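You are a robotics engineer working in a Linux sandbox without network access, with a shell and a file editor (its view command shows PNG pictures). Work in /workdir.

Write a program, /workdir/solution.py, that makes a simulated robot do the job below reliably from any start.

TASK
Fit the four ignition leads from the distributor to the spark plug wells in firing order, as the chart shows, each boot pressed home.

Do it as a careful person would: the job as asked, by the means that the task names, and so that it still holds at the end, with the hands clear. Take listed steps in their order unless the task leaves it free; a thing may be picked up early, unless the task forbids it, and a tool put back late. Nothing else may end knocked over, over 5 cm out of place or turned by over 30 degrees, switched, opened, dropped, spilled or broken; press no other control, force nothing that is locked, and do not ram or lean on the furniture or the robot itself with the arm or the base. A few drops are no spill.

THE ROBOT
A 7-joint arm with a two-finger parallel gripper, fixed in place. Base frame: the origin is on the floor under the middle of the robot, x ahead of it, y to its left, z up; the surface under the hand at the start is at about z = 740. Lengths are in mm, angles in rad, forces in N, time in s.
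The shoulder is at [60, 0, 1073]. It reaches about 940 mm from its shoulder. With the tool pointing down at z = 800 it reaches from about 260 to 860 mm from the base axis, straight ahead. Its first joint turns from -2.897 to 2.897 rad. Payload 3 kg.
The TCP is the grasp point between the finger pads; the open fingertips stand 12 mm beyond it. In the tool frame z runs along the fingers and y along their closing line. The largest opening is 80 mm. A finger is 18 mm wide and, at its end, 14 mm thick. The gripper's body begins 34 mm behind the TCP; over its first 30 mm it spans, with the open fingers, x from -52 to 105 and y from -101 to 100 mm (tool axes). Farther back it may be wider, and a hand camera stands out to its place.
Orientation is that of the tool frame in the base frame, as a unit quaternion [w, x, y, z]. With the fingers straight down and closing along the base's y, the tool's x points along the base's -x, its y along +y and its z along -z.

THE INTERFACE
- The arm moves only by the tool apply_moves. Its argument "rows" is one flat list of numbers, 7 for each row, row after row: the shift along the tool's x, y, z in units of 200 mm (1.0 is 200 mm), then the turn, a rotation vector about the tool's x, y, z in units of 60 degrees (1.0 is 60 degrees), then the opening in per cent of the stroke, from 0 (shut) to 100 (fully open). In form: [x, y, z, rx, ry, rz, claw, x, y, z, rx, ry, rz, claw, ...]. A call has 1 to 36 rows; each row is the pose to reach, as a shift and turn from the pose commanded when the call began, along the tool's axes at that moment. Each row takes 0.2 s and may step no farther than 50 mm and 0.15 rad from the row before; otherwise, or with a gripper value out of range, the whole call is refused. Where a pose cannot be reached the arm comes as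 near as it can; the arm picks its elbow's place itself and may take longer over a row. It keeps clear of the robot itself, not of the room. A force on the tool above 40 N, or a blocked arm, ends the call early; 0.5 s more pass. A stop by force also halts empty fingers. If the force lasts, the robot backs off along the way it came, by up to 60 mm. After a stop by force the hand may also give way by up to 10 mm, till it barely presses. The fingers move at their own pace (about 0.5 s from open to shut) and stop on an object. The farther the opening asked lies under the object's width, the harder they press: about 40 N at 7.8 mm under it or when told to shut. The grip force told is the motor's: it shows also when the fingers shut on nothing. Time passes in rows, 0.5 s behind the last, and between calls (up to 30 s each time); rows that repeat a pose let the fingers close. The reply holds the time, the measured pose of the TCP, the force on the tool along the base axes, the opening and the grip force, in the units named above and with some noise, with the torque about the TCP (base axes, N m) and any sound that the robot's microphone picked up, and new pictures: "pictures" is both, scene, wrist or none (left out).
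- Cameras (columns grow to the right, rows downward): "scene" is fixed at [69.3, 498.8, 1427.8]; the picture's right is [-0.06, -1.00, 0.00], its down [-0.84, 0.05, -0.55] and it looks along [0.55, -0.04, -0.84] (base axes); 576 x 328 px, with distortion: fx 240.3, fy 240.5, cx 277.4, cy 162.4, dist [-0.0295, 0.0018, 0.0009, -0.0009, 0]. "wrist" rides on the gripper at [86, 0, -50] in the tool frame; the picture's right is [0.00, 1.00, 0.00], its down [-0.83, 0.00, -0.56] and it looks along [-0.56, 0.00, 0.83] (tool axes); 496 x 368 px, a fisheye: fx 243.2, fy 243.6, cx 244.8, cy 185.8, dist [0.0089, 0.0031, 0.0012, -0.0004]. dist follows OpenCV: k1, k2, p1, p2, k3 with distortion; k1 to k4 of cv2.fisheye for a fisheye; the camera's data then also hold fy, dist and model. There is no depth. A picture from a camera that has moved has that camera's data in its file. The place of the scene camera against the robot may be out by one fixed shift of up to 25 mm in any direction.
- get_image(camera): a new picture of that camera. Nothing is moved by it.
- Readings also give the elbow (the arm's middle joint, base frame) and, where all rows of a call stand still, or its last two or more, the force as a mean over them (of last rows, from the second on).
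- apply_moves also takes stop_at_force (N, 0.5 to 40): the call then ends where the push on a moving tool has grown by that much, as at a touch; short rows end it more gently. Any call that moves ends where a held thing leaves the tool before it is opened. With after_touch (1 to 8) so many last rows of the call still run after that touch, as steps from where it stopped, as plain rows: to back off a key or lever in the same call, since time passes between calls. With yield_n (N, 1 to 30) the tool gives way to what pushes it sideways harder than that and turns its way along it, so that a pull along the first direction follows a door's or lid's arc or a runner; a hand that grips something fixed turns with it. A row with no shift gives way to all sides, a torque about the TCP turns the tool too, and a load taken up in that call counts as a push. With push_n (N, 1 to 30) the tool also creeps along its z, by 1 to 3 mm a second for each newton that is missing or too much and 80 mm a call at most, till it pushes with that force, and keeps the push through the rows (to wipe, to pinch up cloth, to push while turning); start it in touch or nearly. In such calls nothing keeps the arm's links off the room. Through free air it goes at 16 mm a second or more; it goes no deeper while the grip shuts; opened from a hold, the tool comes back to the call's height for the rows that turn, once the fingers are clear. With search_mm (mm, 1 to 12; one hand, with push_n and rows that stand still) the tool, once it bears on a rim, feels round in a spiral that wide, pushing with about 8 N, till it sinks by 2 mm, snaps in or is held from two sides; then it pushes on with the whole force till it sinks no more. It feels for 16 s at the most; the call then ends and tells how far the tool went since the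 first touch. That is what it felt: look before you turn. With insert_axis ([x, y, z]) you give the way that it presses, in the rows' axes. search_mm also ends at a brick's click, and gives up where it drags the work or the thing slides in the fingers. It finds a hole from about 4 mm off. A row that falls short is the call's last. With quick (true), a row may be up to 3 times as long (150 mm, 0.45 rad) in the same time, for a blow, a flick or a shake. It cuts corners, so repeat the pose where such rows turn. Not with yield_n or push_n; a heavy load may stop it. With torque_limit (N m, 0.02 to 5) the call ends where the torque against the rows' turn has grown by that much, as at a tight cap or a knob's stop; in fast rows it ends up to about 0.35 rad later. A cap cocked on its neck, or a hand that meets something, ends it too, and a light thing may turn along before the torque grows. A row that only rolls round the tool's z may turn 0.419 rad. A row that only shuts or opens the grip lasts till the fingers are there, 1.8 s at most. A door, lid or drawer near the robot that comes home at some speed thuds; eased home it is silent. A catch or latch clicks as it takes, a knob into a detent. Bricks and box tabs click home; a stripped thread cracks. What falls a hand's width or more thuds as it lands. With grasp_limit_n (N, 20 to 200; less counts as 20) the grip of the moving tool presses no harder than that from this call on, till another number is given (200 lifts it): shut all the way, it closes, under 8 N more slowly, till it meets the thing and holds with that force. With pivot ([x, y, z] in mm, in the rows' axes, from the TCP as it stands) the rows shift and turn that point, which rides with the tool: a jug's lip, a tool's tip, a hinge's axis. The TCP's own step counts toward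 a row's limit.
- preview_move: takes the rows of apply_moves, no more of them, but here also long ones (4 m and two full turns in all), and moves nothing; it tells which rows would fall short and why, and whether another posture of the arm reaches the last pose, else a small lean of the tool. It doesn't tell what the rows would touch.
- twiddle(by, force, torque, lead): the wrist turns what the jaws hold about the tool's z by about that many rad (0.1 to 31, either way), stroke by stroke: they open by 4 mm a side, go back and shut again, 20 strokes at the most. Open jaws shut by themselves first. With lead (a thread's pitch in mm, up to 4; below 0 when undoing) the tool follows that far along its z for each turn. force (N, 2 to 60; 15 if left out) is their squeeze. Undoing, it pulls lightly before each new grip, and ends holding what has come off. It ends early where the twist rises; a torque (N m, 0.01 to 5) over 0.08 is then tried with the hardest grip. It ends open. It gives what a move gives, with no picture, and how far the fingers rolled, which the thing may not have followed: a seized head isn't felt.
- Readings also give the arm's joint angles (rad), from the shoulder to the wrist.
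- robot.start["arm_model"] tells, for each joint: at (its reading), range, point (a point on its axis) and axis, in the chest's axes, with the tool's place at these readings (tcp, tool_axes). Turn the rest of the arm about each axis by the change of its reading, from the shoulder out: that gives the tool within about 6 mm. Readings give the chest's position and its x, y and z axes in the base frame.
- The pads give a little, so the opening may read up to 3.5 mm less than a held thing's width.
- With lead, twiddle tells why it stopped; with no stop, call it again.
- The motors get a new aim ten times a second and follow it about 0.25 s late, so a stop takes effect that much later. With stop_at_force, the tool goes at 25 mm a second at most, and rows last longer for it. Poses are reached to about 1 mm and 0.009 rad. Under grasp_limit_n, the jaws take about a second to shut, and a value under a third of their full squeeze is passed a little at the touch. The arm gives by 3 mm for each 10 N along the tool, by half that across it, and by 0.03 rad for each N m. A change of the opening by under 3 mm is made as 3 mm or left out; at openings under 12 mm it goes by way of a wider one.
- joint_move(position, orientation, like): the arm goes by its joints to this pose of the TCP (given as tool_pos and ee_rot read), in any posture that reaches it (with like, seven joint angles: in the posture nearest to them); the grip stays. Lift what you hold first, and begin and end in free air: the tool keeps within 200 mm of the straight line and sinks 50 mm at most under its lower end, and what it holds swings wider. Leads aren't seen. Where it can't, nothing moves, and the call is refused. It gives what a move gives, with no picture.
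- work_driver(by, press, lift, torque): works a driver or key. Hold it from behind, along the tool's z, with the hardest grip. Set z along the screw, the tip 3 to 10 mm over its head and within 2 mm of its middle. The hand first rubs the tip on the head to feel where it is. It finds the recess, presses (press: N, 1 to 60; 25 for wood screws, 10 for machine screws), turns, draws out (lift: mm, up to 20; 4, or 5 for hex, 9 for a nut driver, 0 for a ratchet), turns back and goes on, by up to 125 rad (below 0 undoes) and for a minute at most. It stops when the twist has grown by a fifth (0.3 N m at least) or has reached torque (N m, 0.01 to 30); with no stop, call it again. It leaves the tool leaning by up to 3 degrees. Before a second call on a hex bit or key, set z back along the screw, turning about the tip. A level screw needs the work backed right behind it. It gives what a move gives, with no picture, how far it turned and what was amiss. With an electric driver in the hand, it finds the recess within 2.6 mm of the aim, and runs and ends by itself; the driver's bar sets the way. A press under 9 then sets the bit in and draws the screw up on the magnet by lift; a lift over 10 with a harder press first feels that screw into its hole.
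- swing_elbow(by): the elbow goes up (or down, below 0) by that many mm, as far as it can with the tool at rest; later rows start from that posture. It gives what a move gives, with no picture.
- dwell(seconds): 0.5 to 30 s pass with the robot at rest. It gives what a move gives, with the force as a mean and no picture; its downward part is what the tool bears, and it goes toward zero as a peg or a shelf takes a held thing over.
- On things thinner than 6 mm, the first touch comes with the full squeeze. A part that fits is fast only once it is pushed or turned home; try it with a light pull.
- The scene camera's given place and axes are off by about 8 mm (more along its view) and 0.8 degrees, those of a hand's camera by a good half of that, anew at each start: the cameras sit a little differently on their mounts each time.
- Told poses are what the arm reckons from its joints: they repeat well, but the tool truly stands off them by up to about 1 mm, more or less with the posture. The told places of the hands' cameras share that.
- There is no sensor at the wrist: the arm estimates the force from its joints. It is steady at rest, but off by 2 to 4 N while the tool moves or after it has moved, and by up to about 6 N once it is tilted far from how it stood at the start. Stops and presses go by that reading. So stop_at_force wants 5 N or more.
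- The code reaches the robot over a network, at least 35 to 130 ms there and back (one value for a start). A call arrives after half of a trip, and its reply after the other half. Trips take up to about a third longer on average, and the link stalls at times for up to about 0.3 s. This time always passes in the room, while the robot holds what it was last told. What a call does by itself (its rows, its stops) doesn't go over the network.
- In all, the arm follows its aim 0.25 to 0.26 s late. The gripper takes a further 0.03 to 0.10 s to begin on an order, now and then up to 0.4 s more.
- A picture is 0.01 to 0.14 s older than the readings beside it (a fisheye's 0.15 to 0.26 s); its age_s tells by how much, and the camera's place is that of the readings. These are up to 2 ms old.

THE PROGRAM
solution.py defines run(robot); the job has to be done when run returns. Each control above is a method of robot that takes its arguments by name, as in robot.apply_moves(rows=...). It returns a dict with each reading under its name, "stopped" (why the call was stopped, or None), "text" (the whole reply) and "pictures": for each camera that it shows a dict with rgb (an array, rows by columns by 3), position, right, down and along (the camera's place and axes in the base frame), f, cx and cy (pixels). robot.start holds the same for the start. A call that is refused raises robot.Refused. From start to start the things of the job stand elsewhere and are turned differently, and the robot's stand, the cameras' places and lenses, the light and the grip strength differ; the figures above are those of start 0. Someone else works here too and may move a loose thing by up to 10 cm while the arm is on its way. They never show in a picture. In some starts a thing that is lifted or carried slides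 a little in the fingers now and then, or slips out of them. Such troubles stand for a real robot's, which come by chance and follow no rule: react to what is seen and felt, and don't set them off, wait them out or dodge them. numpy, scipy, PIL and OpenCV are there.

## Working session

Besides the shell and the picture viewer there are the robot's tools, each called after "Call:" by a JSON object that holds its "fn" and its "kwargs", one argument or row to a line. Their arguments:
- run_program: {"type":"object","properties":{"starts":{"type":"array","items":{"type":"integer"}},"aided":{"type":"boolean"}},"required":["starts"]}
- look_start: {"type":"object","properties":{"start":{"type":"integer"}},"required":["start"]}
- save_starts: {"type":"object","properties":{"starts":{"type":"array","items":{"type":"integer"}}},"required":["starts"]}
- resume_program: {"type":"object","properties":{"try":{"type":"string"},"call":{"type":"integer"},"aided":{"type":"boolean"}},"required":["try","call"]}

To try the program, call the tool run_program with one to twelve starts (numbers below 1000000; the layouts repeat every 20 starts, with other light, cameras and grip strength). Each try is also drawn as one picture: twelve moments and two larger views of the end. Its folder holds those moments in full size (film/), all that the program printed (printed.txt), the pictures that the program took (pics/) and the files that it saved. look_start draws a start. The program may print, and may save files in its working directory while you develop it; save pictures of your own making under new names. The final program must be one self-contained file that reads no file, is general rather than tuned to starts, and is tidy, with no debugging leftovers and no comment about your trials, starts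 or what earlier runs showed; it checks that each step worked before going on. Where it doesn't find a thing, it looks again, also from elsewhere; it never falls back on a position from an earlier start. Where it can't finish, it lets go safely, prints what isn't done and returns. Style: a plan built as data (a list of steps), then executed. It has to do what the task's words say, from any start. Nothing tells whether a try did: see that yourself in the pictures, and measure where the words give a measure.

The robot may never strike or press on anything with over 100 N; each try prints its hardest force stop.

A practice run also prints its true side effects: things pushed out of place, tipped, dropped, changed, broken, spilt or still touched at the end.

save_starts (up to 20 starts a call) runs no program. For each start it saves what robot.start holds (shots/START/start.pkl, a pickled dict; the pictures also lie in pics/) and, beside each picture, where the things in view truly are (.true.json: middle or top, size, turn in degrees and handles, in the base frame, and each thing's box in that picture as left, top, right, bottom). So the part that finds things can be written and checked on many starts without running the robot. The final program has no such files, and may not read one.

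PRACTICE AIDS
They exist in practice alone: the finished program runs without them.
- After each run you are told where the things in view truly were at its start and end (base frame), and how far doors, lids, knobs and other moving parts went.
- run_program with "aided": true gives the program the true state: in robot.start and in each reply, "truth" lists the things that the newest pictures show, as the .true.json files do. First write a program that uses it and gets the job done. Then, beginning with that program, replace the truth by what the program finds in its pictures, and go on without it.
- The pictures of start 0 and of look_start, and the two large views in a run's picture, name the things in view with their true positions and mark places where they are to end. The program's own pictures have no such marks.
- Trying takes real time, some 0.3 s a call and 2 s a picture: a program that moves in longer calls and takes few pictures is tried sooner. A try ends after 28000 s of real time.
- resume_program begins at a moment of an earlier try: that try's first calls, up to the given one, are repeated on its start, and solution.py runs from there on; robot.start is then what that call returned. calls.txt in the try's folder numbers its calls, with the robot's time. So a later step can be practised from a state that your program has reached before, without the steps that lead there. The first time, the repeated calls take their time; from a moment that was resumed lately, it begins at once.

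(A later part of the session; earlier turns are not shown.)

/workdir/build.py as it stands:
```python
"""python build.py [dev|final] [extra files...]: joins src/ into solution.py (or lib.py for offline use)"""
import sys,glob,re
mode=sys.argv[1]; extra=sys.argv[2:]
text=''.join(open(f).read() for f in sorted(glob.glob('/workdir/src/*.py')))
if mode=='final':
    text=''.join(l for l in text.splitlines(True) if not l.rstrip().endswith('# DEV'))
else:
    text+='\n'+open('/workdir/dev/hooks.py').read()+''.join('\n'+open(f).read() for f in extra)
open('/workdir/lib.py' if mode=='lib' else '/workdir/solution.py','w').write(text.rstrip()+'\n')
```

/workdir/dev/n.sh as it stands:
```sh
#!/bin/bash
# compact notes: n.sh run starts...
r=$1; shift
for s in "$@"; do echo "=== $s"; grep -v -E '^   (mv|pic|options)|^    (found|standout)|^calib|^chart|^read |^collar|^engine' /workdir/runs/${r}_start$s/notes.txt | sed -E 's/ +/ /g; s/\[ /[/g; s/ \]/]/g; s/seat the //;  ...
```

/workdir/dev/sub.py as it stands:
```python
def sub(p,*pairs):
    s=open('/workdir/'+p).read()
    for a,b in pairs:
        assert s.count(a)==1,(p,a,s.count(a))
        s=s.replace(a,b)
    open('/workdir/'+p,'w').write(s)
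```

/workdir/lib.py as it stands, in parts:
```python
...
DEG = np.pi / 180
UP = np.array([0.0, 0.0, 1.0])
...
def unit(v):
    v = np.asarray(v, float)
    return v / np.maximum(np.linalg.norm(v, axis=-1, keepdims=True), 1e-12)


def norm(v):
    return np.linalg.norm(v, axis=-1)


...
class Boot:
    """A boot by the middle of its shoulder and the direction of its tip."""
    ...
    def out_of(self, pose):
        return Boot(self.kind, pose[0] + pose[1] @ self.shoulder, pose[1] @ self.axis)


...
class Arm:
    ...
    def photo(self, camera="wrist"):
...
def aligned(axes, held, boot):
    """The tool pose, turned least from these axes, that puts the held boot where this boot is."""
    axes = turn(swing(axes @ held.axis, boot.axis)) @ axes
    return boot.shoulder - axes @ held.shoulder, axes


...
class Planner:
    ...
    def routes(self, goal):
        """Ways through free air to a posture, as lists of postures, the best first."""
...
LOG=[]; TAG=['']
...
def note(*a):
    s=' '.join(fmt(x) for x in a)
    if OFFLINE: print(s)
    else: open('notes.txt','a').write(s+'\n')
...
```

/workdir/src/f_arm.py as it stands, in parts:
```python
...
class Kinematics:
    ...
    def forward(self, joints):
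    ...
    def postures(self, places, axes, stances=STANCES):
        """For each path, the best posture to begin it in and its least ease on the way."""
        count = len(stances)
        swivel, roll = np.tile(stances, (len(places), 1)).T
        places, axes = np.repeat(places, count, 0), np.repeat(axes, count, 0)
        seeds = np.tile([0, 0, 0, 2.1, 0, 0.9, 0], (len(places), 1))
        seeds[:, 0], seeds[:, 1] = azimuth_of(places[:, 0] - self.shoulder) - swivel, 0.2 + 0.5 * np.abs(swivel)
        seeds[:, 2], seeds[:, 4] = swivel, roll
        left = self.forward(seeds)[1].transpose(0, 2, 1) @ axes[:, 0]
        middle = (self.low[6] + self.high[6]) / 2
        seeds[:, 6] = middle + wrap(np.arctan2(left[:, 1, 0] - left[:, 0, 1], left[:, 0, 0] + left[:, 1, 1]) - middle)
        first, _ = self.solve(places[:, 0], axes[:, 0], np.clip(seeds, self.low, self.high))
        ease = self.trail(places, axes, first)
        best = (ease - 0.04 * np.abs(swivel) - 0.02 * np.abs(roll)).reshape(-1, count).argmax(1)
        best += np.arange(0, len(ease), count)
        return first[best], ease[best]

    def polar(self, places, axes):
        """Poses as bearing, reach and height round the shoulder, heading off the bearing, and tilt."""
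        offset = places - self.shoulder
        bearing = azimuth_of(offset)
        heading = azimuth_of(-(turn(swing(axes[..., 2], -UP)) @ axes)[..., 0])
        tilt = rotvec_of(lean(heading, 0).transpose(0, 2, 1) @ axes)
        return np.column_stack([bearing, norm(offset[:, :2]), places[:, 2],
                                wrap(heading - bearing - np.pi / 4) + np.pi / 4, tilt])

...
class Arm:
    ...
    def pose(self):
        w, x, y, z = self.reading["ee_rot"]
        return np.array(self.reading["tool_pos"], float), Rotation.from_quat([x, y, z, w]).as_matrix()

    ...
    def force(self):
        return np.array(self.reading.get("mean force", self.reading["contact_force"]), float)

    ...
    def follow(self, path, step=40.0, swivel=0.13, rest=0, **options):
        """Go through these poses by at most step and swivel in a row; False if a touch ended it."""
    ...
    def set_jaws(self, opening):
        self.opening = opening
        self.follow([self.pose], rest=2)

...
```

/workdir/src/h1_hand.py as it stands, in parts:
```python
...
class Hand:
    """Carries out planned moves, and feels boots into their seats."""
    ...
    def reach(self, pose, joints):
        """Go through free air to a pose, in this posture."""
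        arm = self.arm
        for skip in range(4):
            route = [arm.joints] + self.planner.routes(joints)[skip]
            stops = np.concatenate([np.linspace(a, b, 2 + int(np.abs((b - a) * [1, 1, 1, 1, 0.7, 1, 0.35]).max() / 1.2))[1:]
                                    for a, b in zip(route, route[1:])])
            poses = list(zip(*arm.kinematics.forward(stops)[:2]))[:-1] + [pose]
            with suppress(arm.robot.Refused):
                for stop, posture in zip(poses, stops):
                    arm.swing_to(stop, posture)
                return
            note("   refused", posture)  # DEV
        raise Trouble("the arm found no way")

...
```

View /workdir/runs/013_start8/film.png

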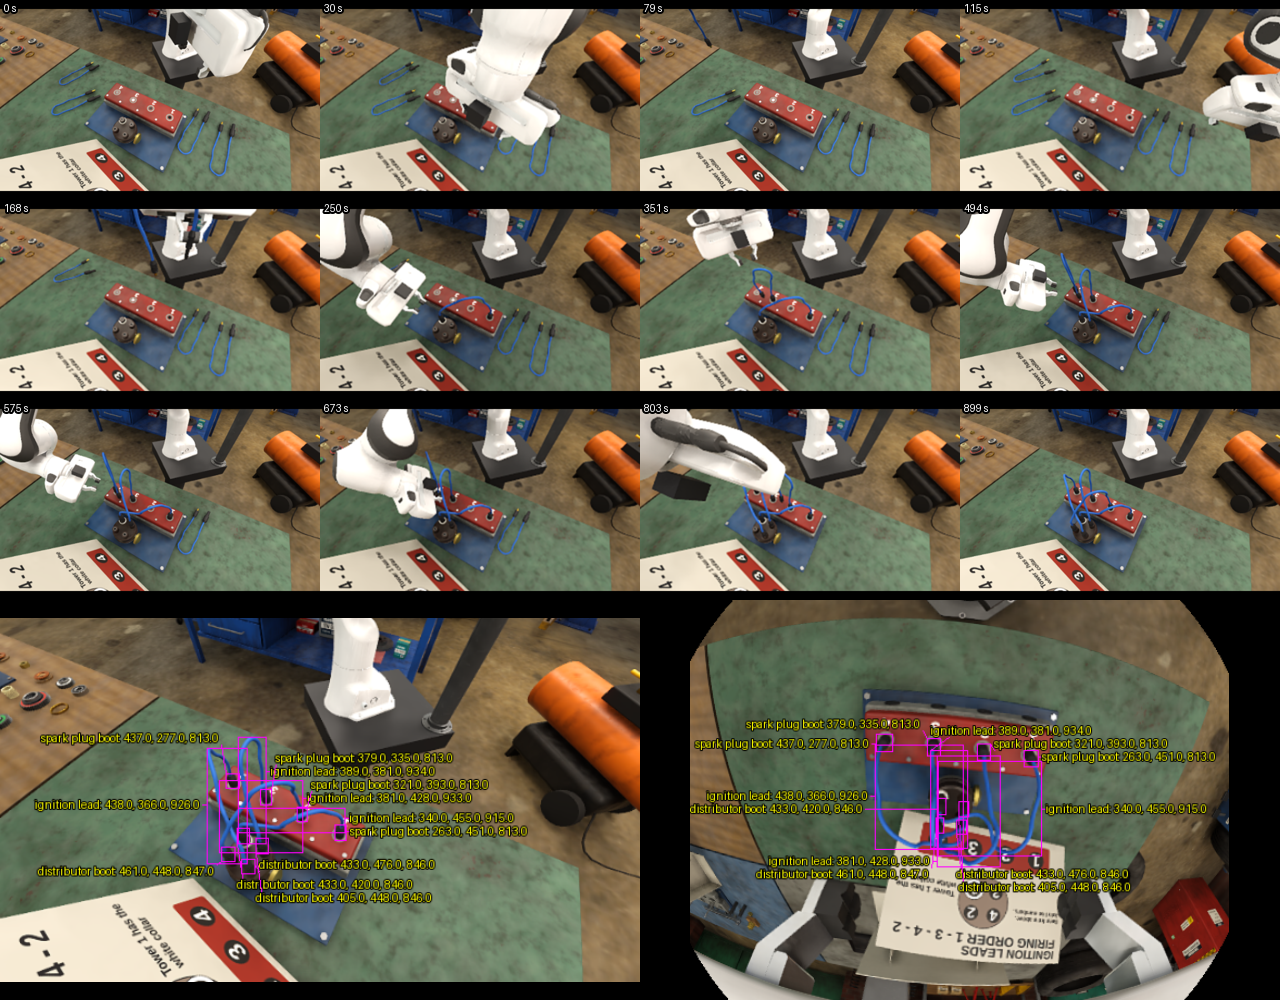

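```bash
cd /workdir; sed -n '806,830p' runs/013_start5/notes.txt | sed -E 's/ +/ /g; s/q \[[^]]*\]//' | cut -c1-200; sed -n '663,675p;740,752p' runs/013_start5/notes.txt | sed -E 's/ +/ /g; s/q \[[^]]*\]//' | cut -c1-200
```

```text
 move cost 36.49 alpha 40 [ 4.6 0. 21. ] [-39, 123, 55] h169 t[-30, -5] -> [11, -20, 96] h67 t[0, -40] 
 mv 993.40 [ 363.6 586.2 1115.3] err [-0.13 0.54 -0.24] F [ 1.2 -1.3 2.3] w 32.40  
 mv 994.50 [383.2 623.9 910.6] err [0.12 0. 0.34] F [ 0.9 -1.7 3. ] w 32.40  
 pic 149 wrist seat the fourth lead's distributor boot
 ready [0.27]
 mv 996.00 [376.5 596.9 879.1] err [-0.29 0.36 -0.35] F [ 0.9 -1.1 2.2] w 20.40  
 mv 997.50 [373.6 585.4 865.6] err [0.77 0.01 1.15] F [1.8 0.7 4.7] w 20.40  
 pic 150 wrist seat the fourth lead's distributor boot
 mv 998.90 [374.4 585.4 866.7] err [ 0.2 -1.2 0.3] F [ 2.3 -2.5 6.1] w 5.40  
 mv 1000.40 [308.4 448.3 922.3] err [ 68.2 133.2 -30.6] F [ 2.6 2. -3.1] w 5.40  stopped in row 5: the force on the tool passed its limit at 48 N (the readings are from af 
 TROUBLE the arm was stopped: stopped in row 5: the force on the tool passed its limit at 48 N (the readings are from after the stop); the commanded pose is now the measured one
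 pic 151 wrist seat the fourth lead's distributor boot
 pic 152 scene seat the fourth lead's distributor boot
 mv 1001.90 [373.6 585.4 895.6] err [ 1.47 -2.49 -2.35] F [ 4. -0.5 -7.6] w 5.40  
 mv 1003.80 [373.6 585.4 865.6] err [-0.13 2.51 7.85] F [ 2.3 -2.9 7.9] w 5.20  
 mv 1005.40 [373.5 587.9 873.4] err [ 0.4 -0.2 -0.9] F [3.1 0.1 2.6] w 15.10  
 mv 1008.10 [385.7 635.7 928.9] err [ -4.3 -23.1 -19.6] F [ 0.3 -9. 0.4] w 14.80  stopped in row 6: the force on the tool passed its limit at 43 N (the readings are from af 
STEP seat the fourth lead's distributor boot 3 1008.10
 mv 1010.10 [ 353.1 585.8 1115.1] err [ 21.1 8.9 -159. ] F [ -1.8 -16.1 -7.3] w 14.70  the force on the tool passed its limit at 56 N (the readings are from after the stop); the 
 TROUBLE the arm was stopped: the force on the tool passed its limit at 56 N (the readings are from after the stop); the commanded pose is now the measured one
 pic 153 wrist seat the fourth lead's distributor boot
 pic 154 scene seat the fourth lead's distributor boot
 mv 1011.40 [374.2 594.7 956.1] err [ 1.4 -0.5 -1.7] F [ -0.6 -13.3 -6.4] w 14.70  
preview would fall short: row 1 (row 1: the arm is stretched; short by 7.0 mm and 0.0 rad; no clear posture reaches the last pose from here; it does with the tool turned by [0.175, -0.14, 0.122] rad a
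 mv 1012.50 [ 359.4 631.1 1017.6] err [ 10.5 -36.2 -58.5] F [ -1.4 -11.2 -5.2] w 14.80  stopped in row 3: the force on the tool passed its limit at 51 N (the readings are from af 
 move cost 52.61 alpha -75 [-16.5 0. 12. ] [1, 26, 34] h-105 t[13, 56] -> [27, 141, 45] h-68 t[0, 75] 
 mv 829.80 [ 369.7 447.4 1115.3] err [-0.2 0.09 0.16] F [-1.1 2.3 -2.3] w 31.90  
 mv 831.20 [369.7 447.4 870.7] err [0.7 0.89 1.6 ] F [1.8 5.5 3.7] w 31.90  
 pic 123 wrist seat the fourth lead's distributor boot
 ready [0.36]
 mv 832.70 [344.6 475.8 852.5] err [ 14.4 -12.5 6.1] F [ 20.4 -21. 18.8] w 28.30  
 mv 833.70 [333.8 487.9 844.8] err [ 29.5 -27.6 17.2] F [ 3.8 -6.5 12.7] w 28.30  stopped in row 3: the force on the tool passed its limit at 43 N (the readings are from af 
 pic 124 wrist seat the fourth lead's distributor boot
 TROUBLE something is in the fingers' way
 pic 125 wrist seat the fourth lead's distributor boot
 pic 126 scene seat the fourth lead's distributor boot
 mv 835.00 [363.3 460.3 862. ] err [-0.7 0.5 -0.7] F [ 5.7 -7.2 12.2] w 28.30  
 mv 836.80 [408.7 407.2 886.4] err [-6.9 7.16 -3.81] F [-2.7 10. 1.7] w 27.60  
 mv 922.80 [431.4 554. 863.4] err [-1.3 0.93 0.95] F [-0.7 2.2 6.5] w 14.80  
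 try [ 6. -0.88 -7.2 ]
 mv 925.30 [430.1 554.9 845.5] err [ 1.5 -1.8 6.05] F [ 0.4 -1.7 17.4] w 14.50  
 press [ 0.18 -0.79 -5.94] 0 [ 0.4 -1.7 17.4]
 mv 928.30 [431.6 553.1 851.5] err [-0.1 0.3 1.8] F [0.9 0.5 2.5] w 21.30  
 mv 929.40 [433.3 554. 859.8] err [-1.14 -0.02 -9.48] F [0.3 0.2 2.8] w 21.30  
 mv 930.70 [432.2 554. 850.3] err [0.2 1.3 0.5] F [0.8 1.2 2.6] w 0.00  
 mv 932.10 [432.4 555.3 843.8] err [-0.1 -0.5 6.87] F [-2.6 -3.6 16.6] w 0.00  
 press [-0.97 0.65 -5.11] 0 [-2.6 -3.6 16.6]
 mv 934.40 [432.3 554.8 850.7] err [ 0.5 0.1 -0.4] F [1.1 0.1 2.4] w 23.80  
preview would fall short: row 1 (row 1: the arm is stretched; short by 34.0 mm and 0.0 rad; no clear posture reaches the last pose from here; it does with the tool turned by [0.332, 0.0, -0.401] rad a
 mv 936.40 [464.4 555.3 918.3] err [-0.94 0.19 -7.2 ] F [-0.1 1.7 1.6] w 24.00  
 TROUBLE the boot is not home yet
```

```bash
cd /workdir; for s in 5 0 2 8; do echo == $s; W=150 bash dev/n.sh 013 $s | grep -E "^STEP [fst][ieho]|press|TROUBLE" | sed -E 's/STEP /\n/; s/ press / /' | tr '\n' ' ' | sed -E 's/  +/ /g; s/ (first|second|third|fourth)/\n\1/g'; echo; done | cut -c1-260; sed -n '533,560p' runs/013_start5/notes.txt | sed -E 's/ +/ /g; s/q \[[^]]*\]//' | cut -c1-130
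```

```text
== 5
 find the engine 0 0.00
first plug 0 30.40 [0.13 0.54 6.98] 0 [-0.7 -0.6 -6.3] [0.1 -0.03 -0.38] 1 [0.3 -3.9 24.1]
first distributor 0 103.00 [0.25 -0.08 -0.5] 1 [-3.1 1.2 2.8]
second plug 0 158.30 [0.2 0.2 18.1] 0 [-1.7 0.4 -2.1] [0.2 0.2 17.1] 0 [-1.7 0.7 -4.] [-0.3 -1.1 15.2] 0 [-1.3 -2.2 0.2] [0.07 0.1 -0.26] 1 [-5. -4.8 28.5]
second distributor 0 250.90 [0.26 1.39 -0.07] 1 [2.8 -0.6 3.4]
third plug 0 318.50 [0.28 -0.06 -0.81] 1 [0.9 2.1 -0.1]
third distributor 0 407.20 [0.44 0.86 6.27] 0 [-0.6 -5.6 11.4] [0.49 1.11 6.19] 0 [-0.4 -4.8 10.2] [0.06 0.36 2.28] 0 [0.3 -5. 8.7] [0.16 -0.06 2.43] 0 [2.6 -5.4 8.6] TROUBLE the is not home yet
third distributor 1 524.00
fourth plug 0 551.50 [-0.1 1.5 16.7] 0 [-2.1 3.6 -0.1] [-0.3 1. 15.] 0 [-2.9 4.3 0.4] [0.56 0.44 9.82] 0 [-3.9 -0.8 3.2] [0.19 0.99 5.36] 0 [-3.7 -1.9 2.2] TROUBLE the is not home yet
fourth plug 1 712.00 [0.18 0.29 0.12] 1 [-0.3 -1.1 -1.3]
fourth distributor 0 773.60 TROUBLE something is in the fingers' way
fourth distributor 1 836.80 [0.18 -0.79 -5.94] 0 [0.4 -1.7 17.4] [-0.97 0.65 -5.11] 0 [-2.6 -3.6 16.6] TROUBLE the is not home yet
fourth distributor 2 939.40 TROUBLE the arm was stopped: stopped in row 5: the force on the tool passed its limit at 48 N (the readings are from after the stop); the commanded p
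fourth distributor 3 1008.10 TROUBLE the arm was stopped: the force on the tool passed its limit at 56 N (the readings are from after the stop); the commanded pose is now the mea
fourth distributor 4 1012.50 TROUBLE the arm was stopped: the force on the tool passed its limit at 55 N (the readings are from after the stop); the commanded pose is now the mea
fourth distributor 5 1016.80 TROUBLE the arm was stopped: the force on the tool passed its limit at 52 N (the readings are from after the stop); the commanded pose is now the mea
fourth distributor 6 1021.40 TROUBLE the arm was stopped: the force on the tool passed its limit at 66 N (the readings are from after the stop); the commanded pose is now the mea 
== 0
 find the engine 0 0.00
first plug 0 32.20 [0.4 0.4 11.2] 0 [0.4 -2.2 -0.1] [0.22 1.24 0.23] 1 [1.9 0.7 0.]
first distributor 0 183.30 TROUBLE the distributor is no longer where it was
first distributor 1 228.90 TROUBLE the is not home yet
first distributor 2 290.80 TROUBLE the fingers did not close on the cable alone
first distributor 3 339.70 TROUBLE the distributor is no longer where it was
first distributor 4 373.20 TROUBLE the distributor is no longer where it was
first distributor 5 407.10 [1.2 -0.24 -0.81] 1 [1.6 2.5 1.3]
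second plug 0 465.80 [0.28 0.51 -0.52] 1 [-0.5 1. 1.6]
second distributor 0 562.20 [0.49 0.57 0.03] 1 [0.2 -1.9 1.7]
third plug 0 631.60 [0.69 -0.38 0.15] 1 [-0.5 -0.5 2.1]
third distributor 0 725.00 [0.54 -0.46 -4.41] 0 [0.1 -7.8 20.6] [-0.22 0.77 -4.47] 1 [2.4 -7.1 19.9]
fourth plug 0 796.90 [-0.82 0.58 6.33] 0 [-2. 2.8 0.8] [-0.79 0.54 6.1] 0 [-3.3 -0.9 1.1] [-0.46 0.16 5.49] 0 [-0.3 1.5 0.7] [-0.16 0.37 5.33] 0 [-0.6 1.1 0.5] TROUBLE the is not home yet
fourth plug 1 910.00 [-0.18 0.34 2.51] 0 [-1.4 -0.6 1.2] [0.19 0.69 -1.03] 1 [-2.7 -7.4 27.7]
fourth distributor 0 974.00 [-0.3 0.29 0.01] 1 [-0.9 -1.2 5.] TROUBLE the free end is not in sight TROUBLE the free end is not in sight TROUBLE the free end is not in sight TROUBLE the free end is not in sight TROUBLE the free end is not in sight TROUBLE the f
== 2
 find the engine 0 0.00
first plug 0 32.80 TROUBLE the arm found no way
first plug 1 106.10 [0.73 0.26 -0.06] 1 [-3.3 -4.3 2.8]
first distributor 0 193.00 TROUBLE the is not home yet
first distributor 1 260.10 TROUBLE the is not home yet
first distributor 2 326.00 [0.5 -0.47 4.4] 1 [-2.2 1.2 4.9]
second plug 0 394.00 TROUBLE the arm found no way
second plug 1 469.40 TROUBLE the arm found no way
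second plug 2 549.40 [0.62 0.02 0.4] 1 [1.1 -0.3 1.1]
second distributor 0 620.00 [-0.24 0.33 0.28] 1 [-2.9 -4. 6.6]
third plug 0 699.80 [0.34 0.34 0.27] 1 [2.1 -2.2 3.6]
third distributor 0 774.50 [0.7 -0.16 0.82] 1 [-1. -2.7 4.5]
fourth plug 0 845.20 TROUBLE the arm found no way
fourth plug 1 986.40 TROUBLE the arm found no way
fourth plug 2 1058.20 TROUBLE the arm found no way
fourth plug 3 1140.90 TROUBLE the arm found no way
fourth plug 4 1216.50 TROUBLE the arm found no way
fourth plug 5 1291.20 TROUBLE the arm found no way
fourth plug 6 1367.70 TROUBLE the arm found no way 
== 8
 find the engine 0 0.00
first plug 0 30.40 TROUBLE the arm found no way
first plug 1 99.60 [0.72 -0.34 -0.04] 1 [-0.9 2.9 -0.4]
first distributor 0 187.50 [0.02 0.12 0.05] 1 [-2.8 0.1 2.8]
second plug 0 250.50 [0.38 1.09 -0.32] 1 [-0.9 1.3 1.1]
second distributor 0 319.30 [0.73 0.17 1.71] 1 [-0.5 1. 2.7]
third plug 0 385.60 [0.3 0. 11.3] 0 [-2.4 -0.6 3.6] [0.2 -0.1 10.8] 0 [-2.7 -0.1 3.6] [-0.3 0.1 10.3] 0 [-2.9 0.4 1.1] [0.46 -0.52 9.85] 0 [-2.8 -0.2 2.4] TROUBLE the is not home yet
third plug 1 497.60 [-0.05 -0.26 9.35] 0 [-3.4 -0.9 2.7] [0.05 -0.52 9.28] 0 [-3.1 -0.4 1.9] [-0.13 -0.71 8.82] 0 [-4.5 -0.1 3.7] [-0.32 -0.37 7.66] 0 [-3.4 0.5 2.1] TROUBLE the is not home yet
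third plug 2 577.80 [-0.02 -0.28 -0.45] 1 [-1.9 0.6 1.7]
third distributor 0 633.10 [0.89 -0.74 5.47] 0 [1.6 0. 0.8] [1.14 -0.37 4.98] 0 [0.1 0.1 2.5] [0.74 -0.1 0.93] 1 [-4.6 -6.4 32.2]
fourth plug 0 700.80 [0.22 0.21 -0.14] 1 [-0.3 4. 0.7]
fourth distributor 0 784.00 [1.69 0.09 7.89] 0 [2. 0.2 2.5] [2.39 -0.09 6.58] 0 [1.6 0.2 3.7] [0.33 -0.46 0.7] 0 [-5.9 -6.2 30.3] [-1. -0.79 -7.98] 1 [-4.4 -5.8 12.3] 
 mv 676.00 [ 278. 457.6 1116. ] err [-0.81 -2.14 0.1 ] F [-0.7 0.7 -2.3] w 11.50  
 pic 101 wrist seat the fourth lead's plug boot
 hang ahead/left/up [ 9.8 -76.9 -104.1] tilt 5
 landing [ 2. 20. 0.]
 mv 680.60 [285.5 491.9 866.2] err [-0.4 0.49 -0.38] F [-1.1 0.4 -2.1] w 17.20  
 pic 102 wrist seat the fourth lead's plug boot
 truth held est-true [ 0.07 -0.18 0.19] tilt 0.22 2 yaw 3.00
 mv 683.40 [285.5 491.9 849.2] err [-0.11 1.49 1.92] F [-1.4 2.7 3.1] w 17.80  
 try [ 1.3 -0.24 -7.1 ]
 mv 685.80 [285.4 493.4 818.2] err [-0.2 0.1 28.7] F [-2.1 3.6 -0.1] w 17.80  stopped in row 9: the force on the tool changed by a
 press [-0.1 1.5 16.7] 0 [-2.1 3.6 -0.1]
 mv 688.10 [285.2 493.5 818.2] err [-0.2 -0.5 27. ] F [-2.9 4.3 0.4] w 17.80  stopped in row 9: the force on the tool changed by a
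 press [-0.3 1. 15. ] 0 [-2.9 4.3 0.4]
 mv 689.40 [285. 493. 845.2] err [ 0.8 -0.1 1. ] F [-1.3 3.9 4.1] w 23.80  
 mv 690.20 [285.6 491.9 845.2] err [0. 0.99 0.23] F [-0.6 4.7 5.7] w 23.80  
 mv 691.50 [285.6 492.9 845.4] err [ 0.8 -0.5 0.5] F [-0.2 4.1 5. ] w 17.80  
 mv 694.30 [286.4 492.4 818.2] err [-0.3 -0.3 21.7] F [-3.9 -0.8 3.2] w 17.80  stopped in row 11: the force on the tool passed its
 press [0.56 0.44 9.82] 0 [-3.9 -0.8 3.2]
 mv 696.00 [286.1 492.1 839.9] err [0.4 0.4 1.9] F [-1.1 1.3 2.5] w 23.80  
 mv 696.80 [285.6 491.9 840. ] err [0.56 1.29 0.21] F [0.1 3.4 4.9] w 23.80  
 mv 698.10 [286.2 493.2 840.2] err [0. 0.1 0. ] F [-0.2 2.5 6. ] w 17.80  
 mv 700.80 [286.2 493.3 818.2] err [-0.5 -0.5 17.3] F [-3.7 -1.9 2.2] w 17.80  stopped in row 11: the force on the tool passed its
 press [0.19 0.99 5.36] 0 [-3.7 -1.9 2.2]
 mv 703.00 [285.7 492.8 835.5] err [ 0.7 -0.1 2. ] F [0.1 1.2 2.8] w 23.80  
 mv 703.70 [285.6 491.9 835.5] err [0.5 1.79 1.26] F [0.3 3.8 6.5] w 23.80  
 mv 705.00 [286.1 493.7 836.8] err [0. 0.1 0. ] F [-1.1 3.5 5.9] w 17.80  
 mv 706.80 [286.1 493.8 836.8] err [0.4 0.4 1.8] F [-0.4 0.4 3. ] w 26.80  
 mv 708.80 [287.5 426. 869.8] err [-0.58 -1.5 -6.29] F [-0.9 0.6 -2. ] w 26.80  
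```

```bash
cd /workdir; cat > dev/x_press.py <<'EOF'
def press_home(self, seat, hold):
    arm=self.arm; p0,axes=arm.pose
    home,axes=aligned(axes,self.held,seat)
    ahead=unit(axes[:,2]*[1,1,0]); left=np.cross(UP,ahead)
    give=-9*(UP+axes[2,2]*axes[:,2])
    for off in ((0,0),(-1.5,0),(1.5,0),(0,1.2),(-3,0)):
        out=[]
        for mode in 'ABCD':
            o=off[0]*ahead+off[1]*left
            arm.set_jaws(24); arm.follow([(home+(arm.pose[0][2]-home[2])*UP,axes)],rest=1); arm.set_jaws(0)
            top=home+21*UP
            arm.follow([(top,axes)],step=2,stop_at_force=30)
            end=home+4*UP+o
            if mode=='A': path=[top+o,end]
            if mode=='B': path=[top+o+0.4*give*[1,1,0],end+give*[1,1,0]]
            if mode in 'CD':
                n=17; k=np.arange(n)[:,None]
                path=np.linspace(top+o+0.4*give*[1,1,0],end+give*[1,1,0],n)+(1.5 if mode=='C' else 3)*(-1)**k*(ahead+0.5*(-1)**(k//2)*left)
            ok=arm.follow([(p,axes) for p in path],step=2 if mode in 'AB' else 8,stop_at_force=26)
            out.append(f"{mode}:{arm.pose[0][2]-home[2]:.1f}{'' if ok else '!'} F{arm.force@ahead:.0f},{arm.force@left:.0f},{arm.force[2]:.0f}")
        note('X',off,*out,arm.snaps)
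    raise SystemExit
Hand.press_home=press_home
_run=run
def run(robot):
    try: _run(robot)
    except SystemExit: pass
EOF
python - <<'EOF'
import sys; sys.path.insert(0,'/workdir/dev')
from sub import sub
sub('src/h1_hand.py',("""            route = [arm.joints] + self.planner.routes(joints)[skip]
            stops = np.concatenate([np.linspace(a, b, 2 + int(np.abs((b - a) * [1, 1, 1, 1, 0.7, 1, 0.35]).max() / 1.2))[1:]
                                    for a, b in zip(route, route[1:])])
""","""            route = [arm.joints] + self.planner.routes(joints)[skip]
            stops = np.concatenate([arm.kinematics.stops(start, goal) for start, goal in zip(route, route[1:])])
"""))
sub('src/f_arm.py',("""    def polar(self, places, axes):""",'''    def stops(self, start, goal):
        """Postures on the straight way between two, so close that the tool neither dips nor bulges much between them."""
        places = self.forward(np.linspace(start, goal, 13))[0]
        dip, bulge = places[[0, -1], 2].min() - places[:, 2].min(), norm(places - np.linspace(places[0], places[-1], 13)).max()
        if dip < 25 and bulge < 120 and np.abs((goal - start) * [1, 1, 1, 1, 0.7, 1, 0.35]).max() < 1.2:
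            return [goal]
        return self.stops(start, (start + goal) / 2) + self.stops((start + goal) / 2, goal)

    def polar(self, places, axes):'''),
("best = (ease - 0.04 *","best = (np.minimum(ease, 0.35) - 0.04 *"))
EOF
python build.py dev dev/x_press.py
```

```text
(no output)
```

Call:
{"fn": "run_program", "kwargs": {
  "starts": [5,8,2,0],
  "aided": true
}}

```text
start 5: the program ran to its end; ended at 283 s after 163 calls; force stops 0; side effects: none; picture: runs/014_start5/film.png
truly, at the start (base frame, mm): ignition lead middle [129.0, 776.0, 744.0]; spark plug boot middle [23.0, 731.0, 749.0], turned -56.0 degrees; distributor boot middle [54.0, 697.0, 748.0], turned -56.0 degrees; ignition lead middle [140.0, 658.0, 744.0]; spark plug boot middle [34.0, 611.0, 749.0], turned -55.0 degrees; distributor boot middle [66.0, 578.0, 748.0], turned -55.0 degrees; ignition lead middle [480.0, 318.0, 744.0]; spark plug boot middle [415.0, 220.0, 749.0], turned -13.0 degrees; distributor boot middle [461.0, 217.0, 748.0], turned -13.0 degrees; ignition lead middle [657.0, 338.0, 744.0]; spark plug boot middle [559.0, 278.0, 749.0], turned -48.0 degrees; distributor boot middle [595.0, 249.0, 748.0], turned -48.0 degrees
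truly, at the end (base frame, mm): ignition lead middle [129.0, 776.0, 744.0]; spark plug boot middle [23.0, 731.0, 749.0], turned -56.0 degrees; distributor boot middle [54.0, 697.0, 748.0], turned -56.0 degrees; ignition lead middle [328.0, 677.0, 762.0]; spark plug boot middle [259.0, 603.0, 812.0], turned -29.0 degrees; distributor boot middle [295.0, 582.0, 802.0], turned -36.0 degrees; ignition lead middle [480.0, 318.0, 744.0]; spark plug boot middle [415.0, 220.0, 749.0], turned -13.0 degrees; distributor boot middle [461.0, 217.0, 748.0], turned -13.0 degrees; ignition lead middle [657.0, 338.0, 744.0]; spark plug boot middle [559.0, 278.0, 749.0], turned -48.0 degrees; distributor boot middle [595.0, 249.0, 748.0], turned -48.0 degrees; firing order chart middle [586.0, 686.0, 873.0], turned -39.0 degrees

start 8: the program ran to its end; ended at 292 s after 162 calls; force stops 0; side effects: none; picture: runs/014_start8/film.png
truly, at the start (base frame, mm): ignition lead middle [114.0, 622.0, 744.0]; spark plug boot middle [18.0, 558.0, 749.0], turned -45.0 degrees; distributor boot middle [55.0, 530.0, 748.0], turned -45.0 degrees; ignition lead middle [194.0, 525.0, 744.0]; spark plug boot middle [92.0, 472.0, 749.0], turned -51.0 degrees; distributor boot middle [126.0, 440.0, 748.0], turned -51.0 degrees; ignition lead middle [671.0, 233.0, 744.0]; spark plug boot middle [555.0, 233.0, 749.0], turned -78.0 degrees; distributor boot middle [571.0, 189.0, 748.0], turned -78.0 degrees; ignition lead middle [658.0, 48.0, 744.0]; spark plug boot middle [546.0, 21.0, 749.0], turned -65.0 degrees; distributor boot middle [572.0, -18.0, 748.0], turned -65.0 degrees; firing order chart middle [515.0, 658.0, 873.0], turned -55.0 degrees
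truly, at the end (base frame, mm): ignition lead middle [387.0, 547.0, 762.0]; spark plug boot middle [298.0, 494.0, 812.0], turned -46.0 degrees; distributor boot middle [333.0, 464.0, 807.0], turned -51.0 degrees; ignition lead middle [194.0, 525.0, 744.0]; spark plug boot middle [92.0, 472.0, 749.0], turned -51.0 degrees; distributor boot middle [126.0, 440.0, 748.0], turned -51.0 degrees; ignition lead middle [671.0, 233.0, 744.0]; spark plug boot middle [555.0, 233.0, 749.0], turned -78.0 degrees; distributor boot middle [571.0, 189.0, 748.0], turned -78.0 degrees; ignition lead middle [658.0, 48.0, 744.0]; spark plug boot middle [546.0, 21.0, 749.0], turned -65.0 degrees; distributor boot middle [572.0, -18.0, 748.0], turned -65.0 degrees; firing order chart middle [515.0, 658.0, 873.0], turned -55.0 degrees

start 2: the program ran to its end; ended at 295 s after 155 calls; force stops 0; side effects: none; picture: runs/014_start2/film.png
truly, at the start (base frame, mm): ignition lead middle [600.0, 418.0, 744.0]; spark plug boot middle [489.0, 448.0, 749.0], turned -94.0 degrees; distributor boot middle [492.0, 402.0, 748.0], turned -94.0 degrees; ignition lead middle [686.0, 359.0, 744.0]; spark plug boot middle [579.0, 317.0, 749.0], turned -57.0 degrees; distributor boot middle [609.0, 282.0, 748.0], turned -57.0 degrees; ignition lead middle [505.0, -177.0, 751.0]; spark plug boot middle [402.0, -131.0, 749.0], turned -72.0 degrees; distributor boot middle [423.0, -172.0, 748.0], turned -72.0 degrees; ignition lead middle [576.0, -319.0, 744.0]; spark plug boot middle [461.0, -322.0, 749.0], turned -77.0 degrees; distributor boot middle [477.0, -365.0, 748.0], turned -77.0 degrees
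truly, at the end (base frame, mm): ignition lead middle [600.0, 418.0, 744.0]; spark plug boot middle [489.0, 448.0, 749.0], turned -94.0 degrees; distributor boot middle [492.0, 402.0, 748.0], turned -94.0 degrees; ignition lead middle [668.0, 34.0, 825.0]; spark plug boot middle [595.0, 124.0, 820.0], turned -127.0 degrees; distributor boot middle [565.0, 76.0, 819.0], turned -127.0 degrees; ignition lead middle [505.0, -177.0, 751.0]; spark plug boot middle [402.0, -131.0, 749.0], turned -72.0 degrees; distributor boot middle [423.0, -172.0, 748.0], turned -72.0 degrees; ignition lead middle [576.0, -319.0, 744.0]; spark plug boot middle [461.0, -322.0, 749.0], turned -77.0 degrees; distributor boot middle [477.0, -365.0, 748.0], turned -77.0 degrees; firing order chart middle [870.0, 113.0, 873.0], turned -82.0 degrees

start 0: the program ran to its end; ended at 379 s after 206 calls; force stops 0; side effects: none; picture: runs/014_start0/film.png
truly, at the start (base frame, mm): ignition lead middle [193.0, 645.0, 744.0]; spark plug boot middle [80.0, 620.0, 749.0], turned -66.0 degrees; distributor boot middle [105.0, 581.0, 748.0], turned -67.0 degrees; ignition lead middle [165.0, 548.0, 744.0]; spark plug boot middle [55.0, 512.0, 749.0], turned -60.0 degrees; distributor boot middle [83.0, 475.0, 748.0], turned -60.0 degrees; ignition lead middle [439.0, 231.0, 789.0]; spark plug boot middle [376.0, 167.0, 750.0], turned -38.0 degrees; distributor boot middle [416.0, 143.0, 748.0], turned -38.0 degrees; ignition lead middle [591.0, 43.0, 744.0]; spark plug boot middle [476.0, 47.0, 749.0], turned -81.0 degrees; distributor boot middle [490.0, 3.0, 748.0], turned -81.0 degrees
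truly, at the end (base frame, mm): ignition lead middle [193.0, 645.0, 744.0]; spark plug boot middle [80.0, 620.0, 749.0], turned -66.0 degrees; distributor boot middle [105.0, 581.0, 748.0], turned -67.0 degrees; ignition lead middle [165.0, 548.0, 744.0]; spark plug boot middle [55.0, 512.0, 749.0], turned -60.0 degrees; distributor boot middle [83.0, 475.0, 748.0], turned -60.0 degrees; ignition lead middle [312.0, 450.0, 805.0]; spark plug boot middle [216.0, 384.0, 772.0], turned 109.0 degrees; distributor boot middle [248.0, 537.0, 754.0], turned 50.0 degrees; ignition lead middle [591.0, 43.0, 744.0]; spark plug boot middle [476.0, 47.0, 749.0], turned -81.0 degrees; distributor boot middle [490.0, 3.0, 748.0], turned -81.0 degrees; firing order chart middle [516.0, 662.0, 873.0], turned -43.0 degrees
```

```bash
cd /workdir; for s in 5 8 2 0; do echo == $s; grep -E "^X|TROUBLE|truth held" runs/014_start$s/notes.txt | cut -c1-150; done; grep -A14 "  try" runs/014_start5/notes.txt | sed -E 's/ +/ /g; s/q \[[^]]*\]//' | cut -c1-130
```

```text
== 5
  truth held est-true [-0.04  0.63 -0.72] tilt 0.10 5 yaw -18.00
X (0, 0) A:12.6 F-0,-2,20 B:11.1! F-3,1,1 C:12.5! F-0,-0,-3 D:14.3! F-6,-0,3 0
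X (-1.5, 0) A:18.8! F-1,1,2 B:4.4 F-0,2,-2 C:4.3 F-1,2,-2 D:4.1 F-1,1,-2 0
X (1.5, 0) A:3.7 F-1,0,-2 B:4.0 F-0,1,-2 C:3.9 F-1,2,-2 D:4.4 F-1,2,-2 0
X (0, 1.2) A:4.5 F-1,1,-2 B:3.9 F-1,1,-2 C:4.2 F-1,0,-3 D:4.2 F-1,1,-2 0
X (-3, 0) A:3.9 F-1,1,-1 B:4.2 F-1,1,-2 C:3.6 F-1,1,-2 D:4.1 F0,2,-2 0
== 8
  truth held est-true [ 0.6   0.54 -0.96] tilt 0.14 1 yaw -21.00
X (0, 0) A:9.9 F-0,1,20 B:9.7 F-5,-0,19 C:6.9 F-7,-4,10 D:7.5 F-9,-4,13 0
X (-1.5, 0) A:11.2! F1,3,1 B:4.1 F-1,-0,-0 C:4.0 F1,1,1 D:4.1 F-1,2,1 0
X (1.5, 0) A:4.9 F-0,2,1 B:4.5 F-1,2,-0 C:3.7 F1,3,2 D:3.9 F1,1,1 0
X (0, 1.2) A:3.8 F1,0,1 B:4.0 F1,3,1 C:4.2 F0,2,-1 D:3.6 F0,2,1 0
X (-3, 0) A:3.6 F2,2,1 B:4.1 F1,1,2 C:4.6 F2,2,2 D:4.3 F0,2,-0 0
== 2
  truth held est-true [ 1.18 -0.55 -0.65] tilt 0.08 2 yaw -95.00
X (0, 0) A:16.7! F-1,0,1 B:16.0! F-5,3,-1 C:11.7! F-3,0,2 D:14.5! F-5,-0,1 0
X (-1.5, 0) A:9.9 F-3,1,16 B:10.3 F-11,-1,19 C:5.8 F-4,-4,8 D:4.8 F-8,-2,7 0
X (1.5, 0) A:6.7 F-2,3,7 B:14.3! F-4,0,3 C:11.8 F-7,-0,23 D:3.8 F-3,0,0 0
X (0, 1.2) A:3.8 F-2,1,1 B:3.7 F-2,1,2 C:3.8 F-3,0,1 D:4.2 F-4,1,1 0
X (-3, 0) A:4.6 F-1,-1,1 B:4.4 F-3,-0,1 C:3.3 F-3,-0,2 D:3.8 F-3,-0,2 0
== 0
  truth held est-true [ 0.57 -2.19 -0.46] tilt 0.22 5 yaw 116.00
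X (0, 0) A:16.0! F4,-1,0 B:11.9 F-5,-3,20 C:20.0! F3,-1,2 D:17.0! F3,-0,2 0
X (-1.5, 0) A:12.1 F2,1,22 B:5.3 F3,-0,4 C:4.5 F3,-1,1 D:3.8 F1,0,0 0
X (1.5, 0) A:4.1 F1,0,0 B:3.6 F1,-1,0 C:4.4 F2,0,1 D:4.7 F1,-1,1 0
X (0, 1.2) A:3.7 F2,-1,0 B:4.1 F1,0,-0 C:3.9 F2,-0,0 D:4.1 F2,-1,-0 0
X (-3, 0) A:3.5 F2,-1,0 B:4.6 F2,-0,1 C:4.0 F2,-1,0 D:4.1 F3,-0,0 0
 try [-0.49 0.05 -1.52]
 mv 95.30 [225.3 551.1 848.5] err [ 0.68 -0.11 7.53] F [-1. -1.5 -1.3] w 17.80  stopped in row 10: the force on the tool changed b
 try [ 0.84 -0.65 -1.82]
 mv 98.00 [225.6 551.9 847.3] err [-0.13 0.32 0.48] F [-1.6 0.2 0.1] w 17.80  
 try [ 3.25 0.34 -9.76]
 mv 99.40 [225.5 552.2 847.8] err [0. 0. 0.] F [-1.7 0.1 -0.6] w 23.80  
 mv 100.30 [225.6 551.9 847.8] err [-0.13 0.32 0. ] F [-1.7 0. -0.7] w 23.80  
 mv 101.60 [225.5 552.2 847.8] err [0. 0. 0.] F [-1.3 0.2 -0.8] w 17.80  
 mv 102.40 [225.6 551.9 849.3] err [ 0.07 0.32 -1.22] F [ 0.4 2.1 -3. ] w 17.80  
 mv 104.90 [225.6 551.9 832.3] err [-0.53 -0.38 8.58] F [ 1.8 -0.9 19.8] w 17.80  
 mv 106.90 [225.1 551.5 840.9] err [ 0. -0.1 -0.1] F [-0.9 0.1 -1.6] w 23.80  
 mv 107.80 [225.6 551.9 840.8] err [ 0.07 0.02 -7.7 ] F [-0.6 0.7 -1.1] w 23.80  
 mv 109.20 [225.7 551.9 833.1] err [ 0. -0.1 0.1] F [-0.8 0.2 -0.8] w 17.80  
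 mv 111.50 [225.6 551.9 849.3] err [ 0.27 0.22 -0.32] F [-0.9 0.9 -3.2] w 17.80  
 mv 114.40 [227.3 556. 832.3] err [-1.52 -2.12 7.08] F [-2.1 -2.6 0.8] w 17.70  stopped in row 10: the force on the tool changed b
 mv 115.80 [225.8 553.9 839.4] err [ 0.7 0.4 -0.2] F [-0.8 0. -0.7] w 23.70  
 mv 116.70 [225.6 551.9 839.2] err [0.87 0.42 0.2 ] F [-0.8 0.3 -1.5] w 23.70  
 mv 118.00 [226.5 552.3 839.4] err [-0.4 0. 0.2] F [-1.9 0.3 -1.4] w 17.80  
 mv 119.70 [225.6 551.9 849.3] err [ 0.47 0.42 -0.22] F [-1.9 0.4 -3.1] w 17.80  
```

```bash
cd /workdir; cat > dev/x_press.py <<'EOF'
def press_home(self, seat, hold):
    arm=self.arm; p0,axes=arm.pose
    home,axes=aligned(axes,self.held,seat)
    ahead=unit(axes[:,2]*[1,1,0]); left=np.cross(UP,ahead); B=np.array([ahead,left,UP]).T
    def truth():
        arm.photo(); T=[t for t in LOG[-1] if 'spark' in t['name']]
        t=min(T,key=lambda t:norm(arm.pose[0]-t['centre'])); return (t['centre']-seat.shoulder-3*UP)@B,t['tilt']
    for a,b in ((0,0),(2,0),(-2,0),(0,2),(0,-2),(4,0),(-4,0),(0,0)):
        ax=unit(-UP+a*DEG*ahead+b*DEG*left)
        def at(depth): return aligned(axes,self.held,Boot(seat.kind,seat.shoulder+(depth-28)*ax,ax))
        arm.follow([at(5)],step=2,stop_at_force=35)
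        f0=arm.force@B; m0=np.array(arm.reading['moment'])@B
        ok=arm.follow([at(38)],step=2,stop_at_force=14)
        h=self.held.out_of(arm.pose)
        note('X',(a,b),(h.shoulder-seat.shoulder)@B,ok,'F',(arm.force@B-f0).round(),'M',np.array(arm.reading['moment'])@B-m0,arm.snaps,*truth())
        arm.follow([at(5)],step=2,stop_at_force=35)
    raise SystemExit
Hand.press_home=press_home
_run=run
def run(robot):
    try: _run(robot)
    except SystemExit: pass
EOF
python build.py dev dev/x_press.py
```

```text
(no output)
```

Call:
{"fn": "run_program", "kwargs": {
  "starts": [5,8,2],
  "aided": true
}}

```text
start 5: the program ran to its end; ended at 134 s after 93 calls; force stops 0; side effects: ht lead b boot is still touched; picture: runs/015_start5/film.png
truly, at the start (base frame, mm): ignition lead middle [129.0, 776.0, 744.0]; spark plug boot middle [23.0, 731.0, 749.0], turned -56.0 degrees; distributor boot middle [54.0, 697.0, 748.0], turned -56.0 degrees; ignition lead middle [140.0, 658.0, 744.0]; spark plug boot middle [34.0, 611.0, 749.0], turned -55.0 degrees; distributor boot middle [66.0, 578.0, 748.0], turned -55.0 degrees; ignition lead middle [480.0, 318.0, 744.0]; spark plug boot middle [415.0, 220.0, 749.0], turned -13.0 degrees; distributor boot middle [461.0, 217.0, 748.0], turned -13.0 degrees; ignition lead middle [657.0, 338.0, 744.0]; spark plug boot middle [559.0, 278.0, 749.0], turned -48.0 degrees; distributor boot middle [595.0, 249.0, 748.0], turned -48.0 degrees
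truly, at the end (base frame, mm): ignition lead middle [129.0, 776.0, 744.0]; spark plug boot middle [23.0, 731.0, 749.0], turned -56.0 degrees; distributor boot middle [54.0, 697.0, 748.0], turned -56.0 degrees; ignition lead middle [261.0, 556.0, 944.0]; spark plug boot middle [228.0, 557.0, 837.0], turned -22.0 degrees; distributor boot middle [263.0, 539.0, 835.0], turned -20.0 degrees; ignition lead middle [480.0, 318.0, 744.0]; spark plug boot middle [415.0, 220.0, 749.0], turned -13.0 degrees; distributor boot middle [461.0, 217.0, 748.0], turned -13.0 degrees; ignition lead middle [657.0, 338.0, 744.0]; spark plug boot middle [559.0, 278.0, 749.0], turned -48.0 degrees; distributor boot middle [595.0, 249.0, 748.0], turned -48.0 degrees; firing order chart middle [585.0, 686.0, 873.0], turned -39.0 degrees

start 8: the program ran to its end; ended at 142 s after 96 calls; force stops 0; side effects: ht lead a boot is still touched; picture: runs/015_start8/film.png
truly, at the start (base frame, mm): ignition lead middle [114.0, 622.0, 744.0]; spark plug boot middle [18.0, 558.0, 749.0], turned -45.0 degrees; distributor boot middle [55.0, 530.0, 748.0], turned -45.0 degrees; ignition lead middle [194.0, 525.0, 744.0]; spark plug boot middle [92.0, 472.0, 749.0], turned -51.0 degrees; distributor boot middle [126.0, 440.0, 748.0], turned -51.0 degrees; ignition lead middle [671.0, 233.0, 744.0]; spark plug boot middle [555.0, 233.0, 749.0], turned -78.0 degrees; distributor boot middle [571.0, 189.0, 748.0], turned -78.0 degrees; ignition lead middle [658.0, 48.0, 744.0]; spark plug boot middle [546.0, 21.0, 749.0], turned -65.0 degrees; distributor boot middle [572.0, -18.0, 748.0], turned -65.0 degrees; firing order chart middle [515.0, 658.0, 873.0], turned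 -55.0 degrees
truly, at the end (base frame, mm): ignition lead middle [295.0, 449.0, 943.0]; spark plug boot middle [263.0, 451.0, 836.0], turned -25.0 degrees; distributor boot middle [294.0, 432.0, 834.0], turned -23.0 degrees; ignition lead middle [194.0, 525.0, 744.0]; spark plug boot middle [92.0, 472.0, 749.0], turned -51.0 degrees; distributor boot middle [126.0, 440.0, 748.0], turned -51.0 degrees; ignition lead middle [671.0, 233.0, 744.0]; spark plug boot middle [555.0, 233.0, 749.0], turned -78.0 degrees; distributor boot middle [571.0, 189.0, 748.0], turned -78.0 degrees; ignition lead middle [658.0, 48.0, 744.0]; spark plug boot middle [546.0, 21.0, 749.0], turned -65.0 degrees; distributor boot middle [572.0, -18.0, 748.0], turned -65.0 degrees; firing order chart middle [515.0, 658.0, 873.0], turned -55.0 degrees

start 2: the program ran to its end; ended at 146 s after 93 calls; force stops 0; side effects: ht lead d boot is still touched; picture: runs/015_start2/film.png
truly, at the start (base frame, mm): ignition lead middle [600.0, 418.0, 744.0]; spark plug boot middle [489.0, 448.0, 749.0], turned -94.0 degrees; distributor boot middle [492.0, 402.0, 748.0], turned -94.0 degrees; ignition lead middle [686.0, 359.0, 744.0]; spark plug boot middle [579.0, 317.0, 749.0], turned -57.0 degrees; distributor boot middle [609.0, 282.0, 748.0], turned -57.0 degrees; ignition lead middle [505.0, -177.0, 751.0]; spark plug boot middle [402.0, -131.0, 749.0], turned -72.0 degrees; distributor boot middle [423.0, -172.0, 748.0], turned -72.0 degrees; ignition lead middle [576.0, -319.0, 744.0]; spark plug boot middle [461.0, -322.0, 749.0], turned -77.0 degrees; distributor boot middle [477.0, -365.0, 748.0], turned -77.0 degrees
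truly, at the end (base frame, mm): ignition lead middle [600.0, 418.0, 744.0]; spark plug boot middle [489.0, 448.0, 749.0], turned -94.0 degrees; distributor boot middle [492.0, 402.0, 748.0], turned -94.0 degrees; ignition lead middle [686.0, 359.0, 744.0]; spark plug boot middle [579.0, 317.0, 749.0], turned -57.0 degrees; distributor boot middle [609.0, 282.0, 748.0], turned -57.0 degrees; ignition lead middle [505.0, -177.0, 751.0]; spark plug boot middle [402.0, -131.0, 749.0], turned -72.0 degrees; distributor boot middle [423.0, -172.0, 748.0], turned -72.0 degrees; ignition lead middle [539.0, 110.0, 944.0]; spark plug boot middle [555.0, 133.0, 835.0], turned -142.0 degrees; distributor boot middle [538.0, 98.0, 835.0], turned -139.0 degrees; firing order chart middle [870.0, 113.0, 873.0], turned -82.0 degrees
```

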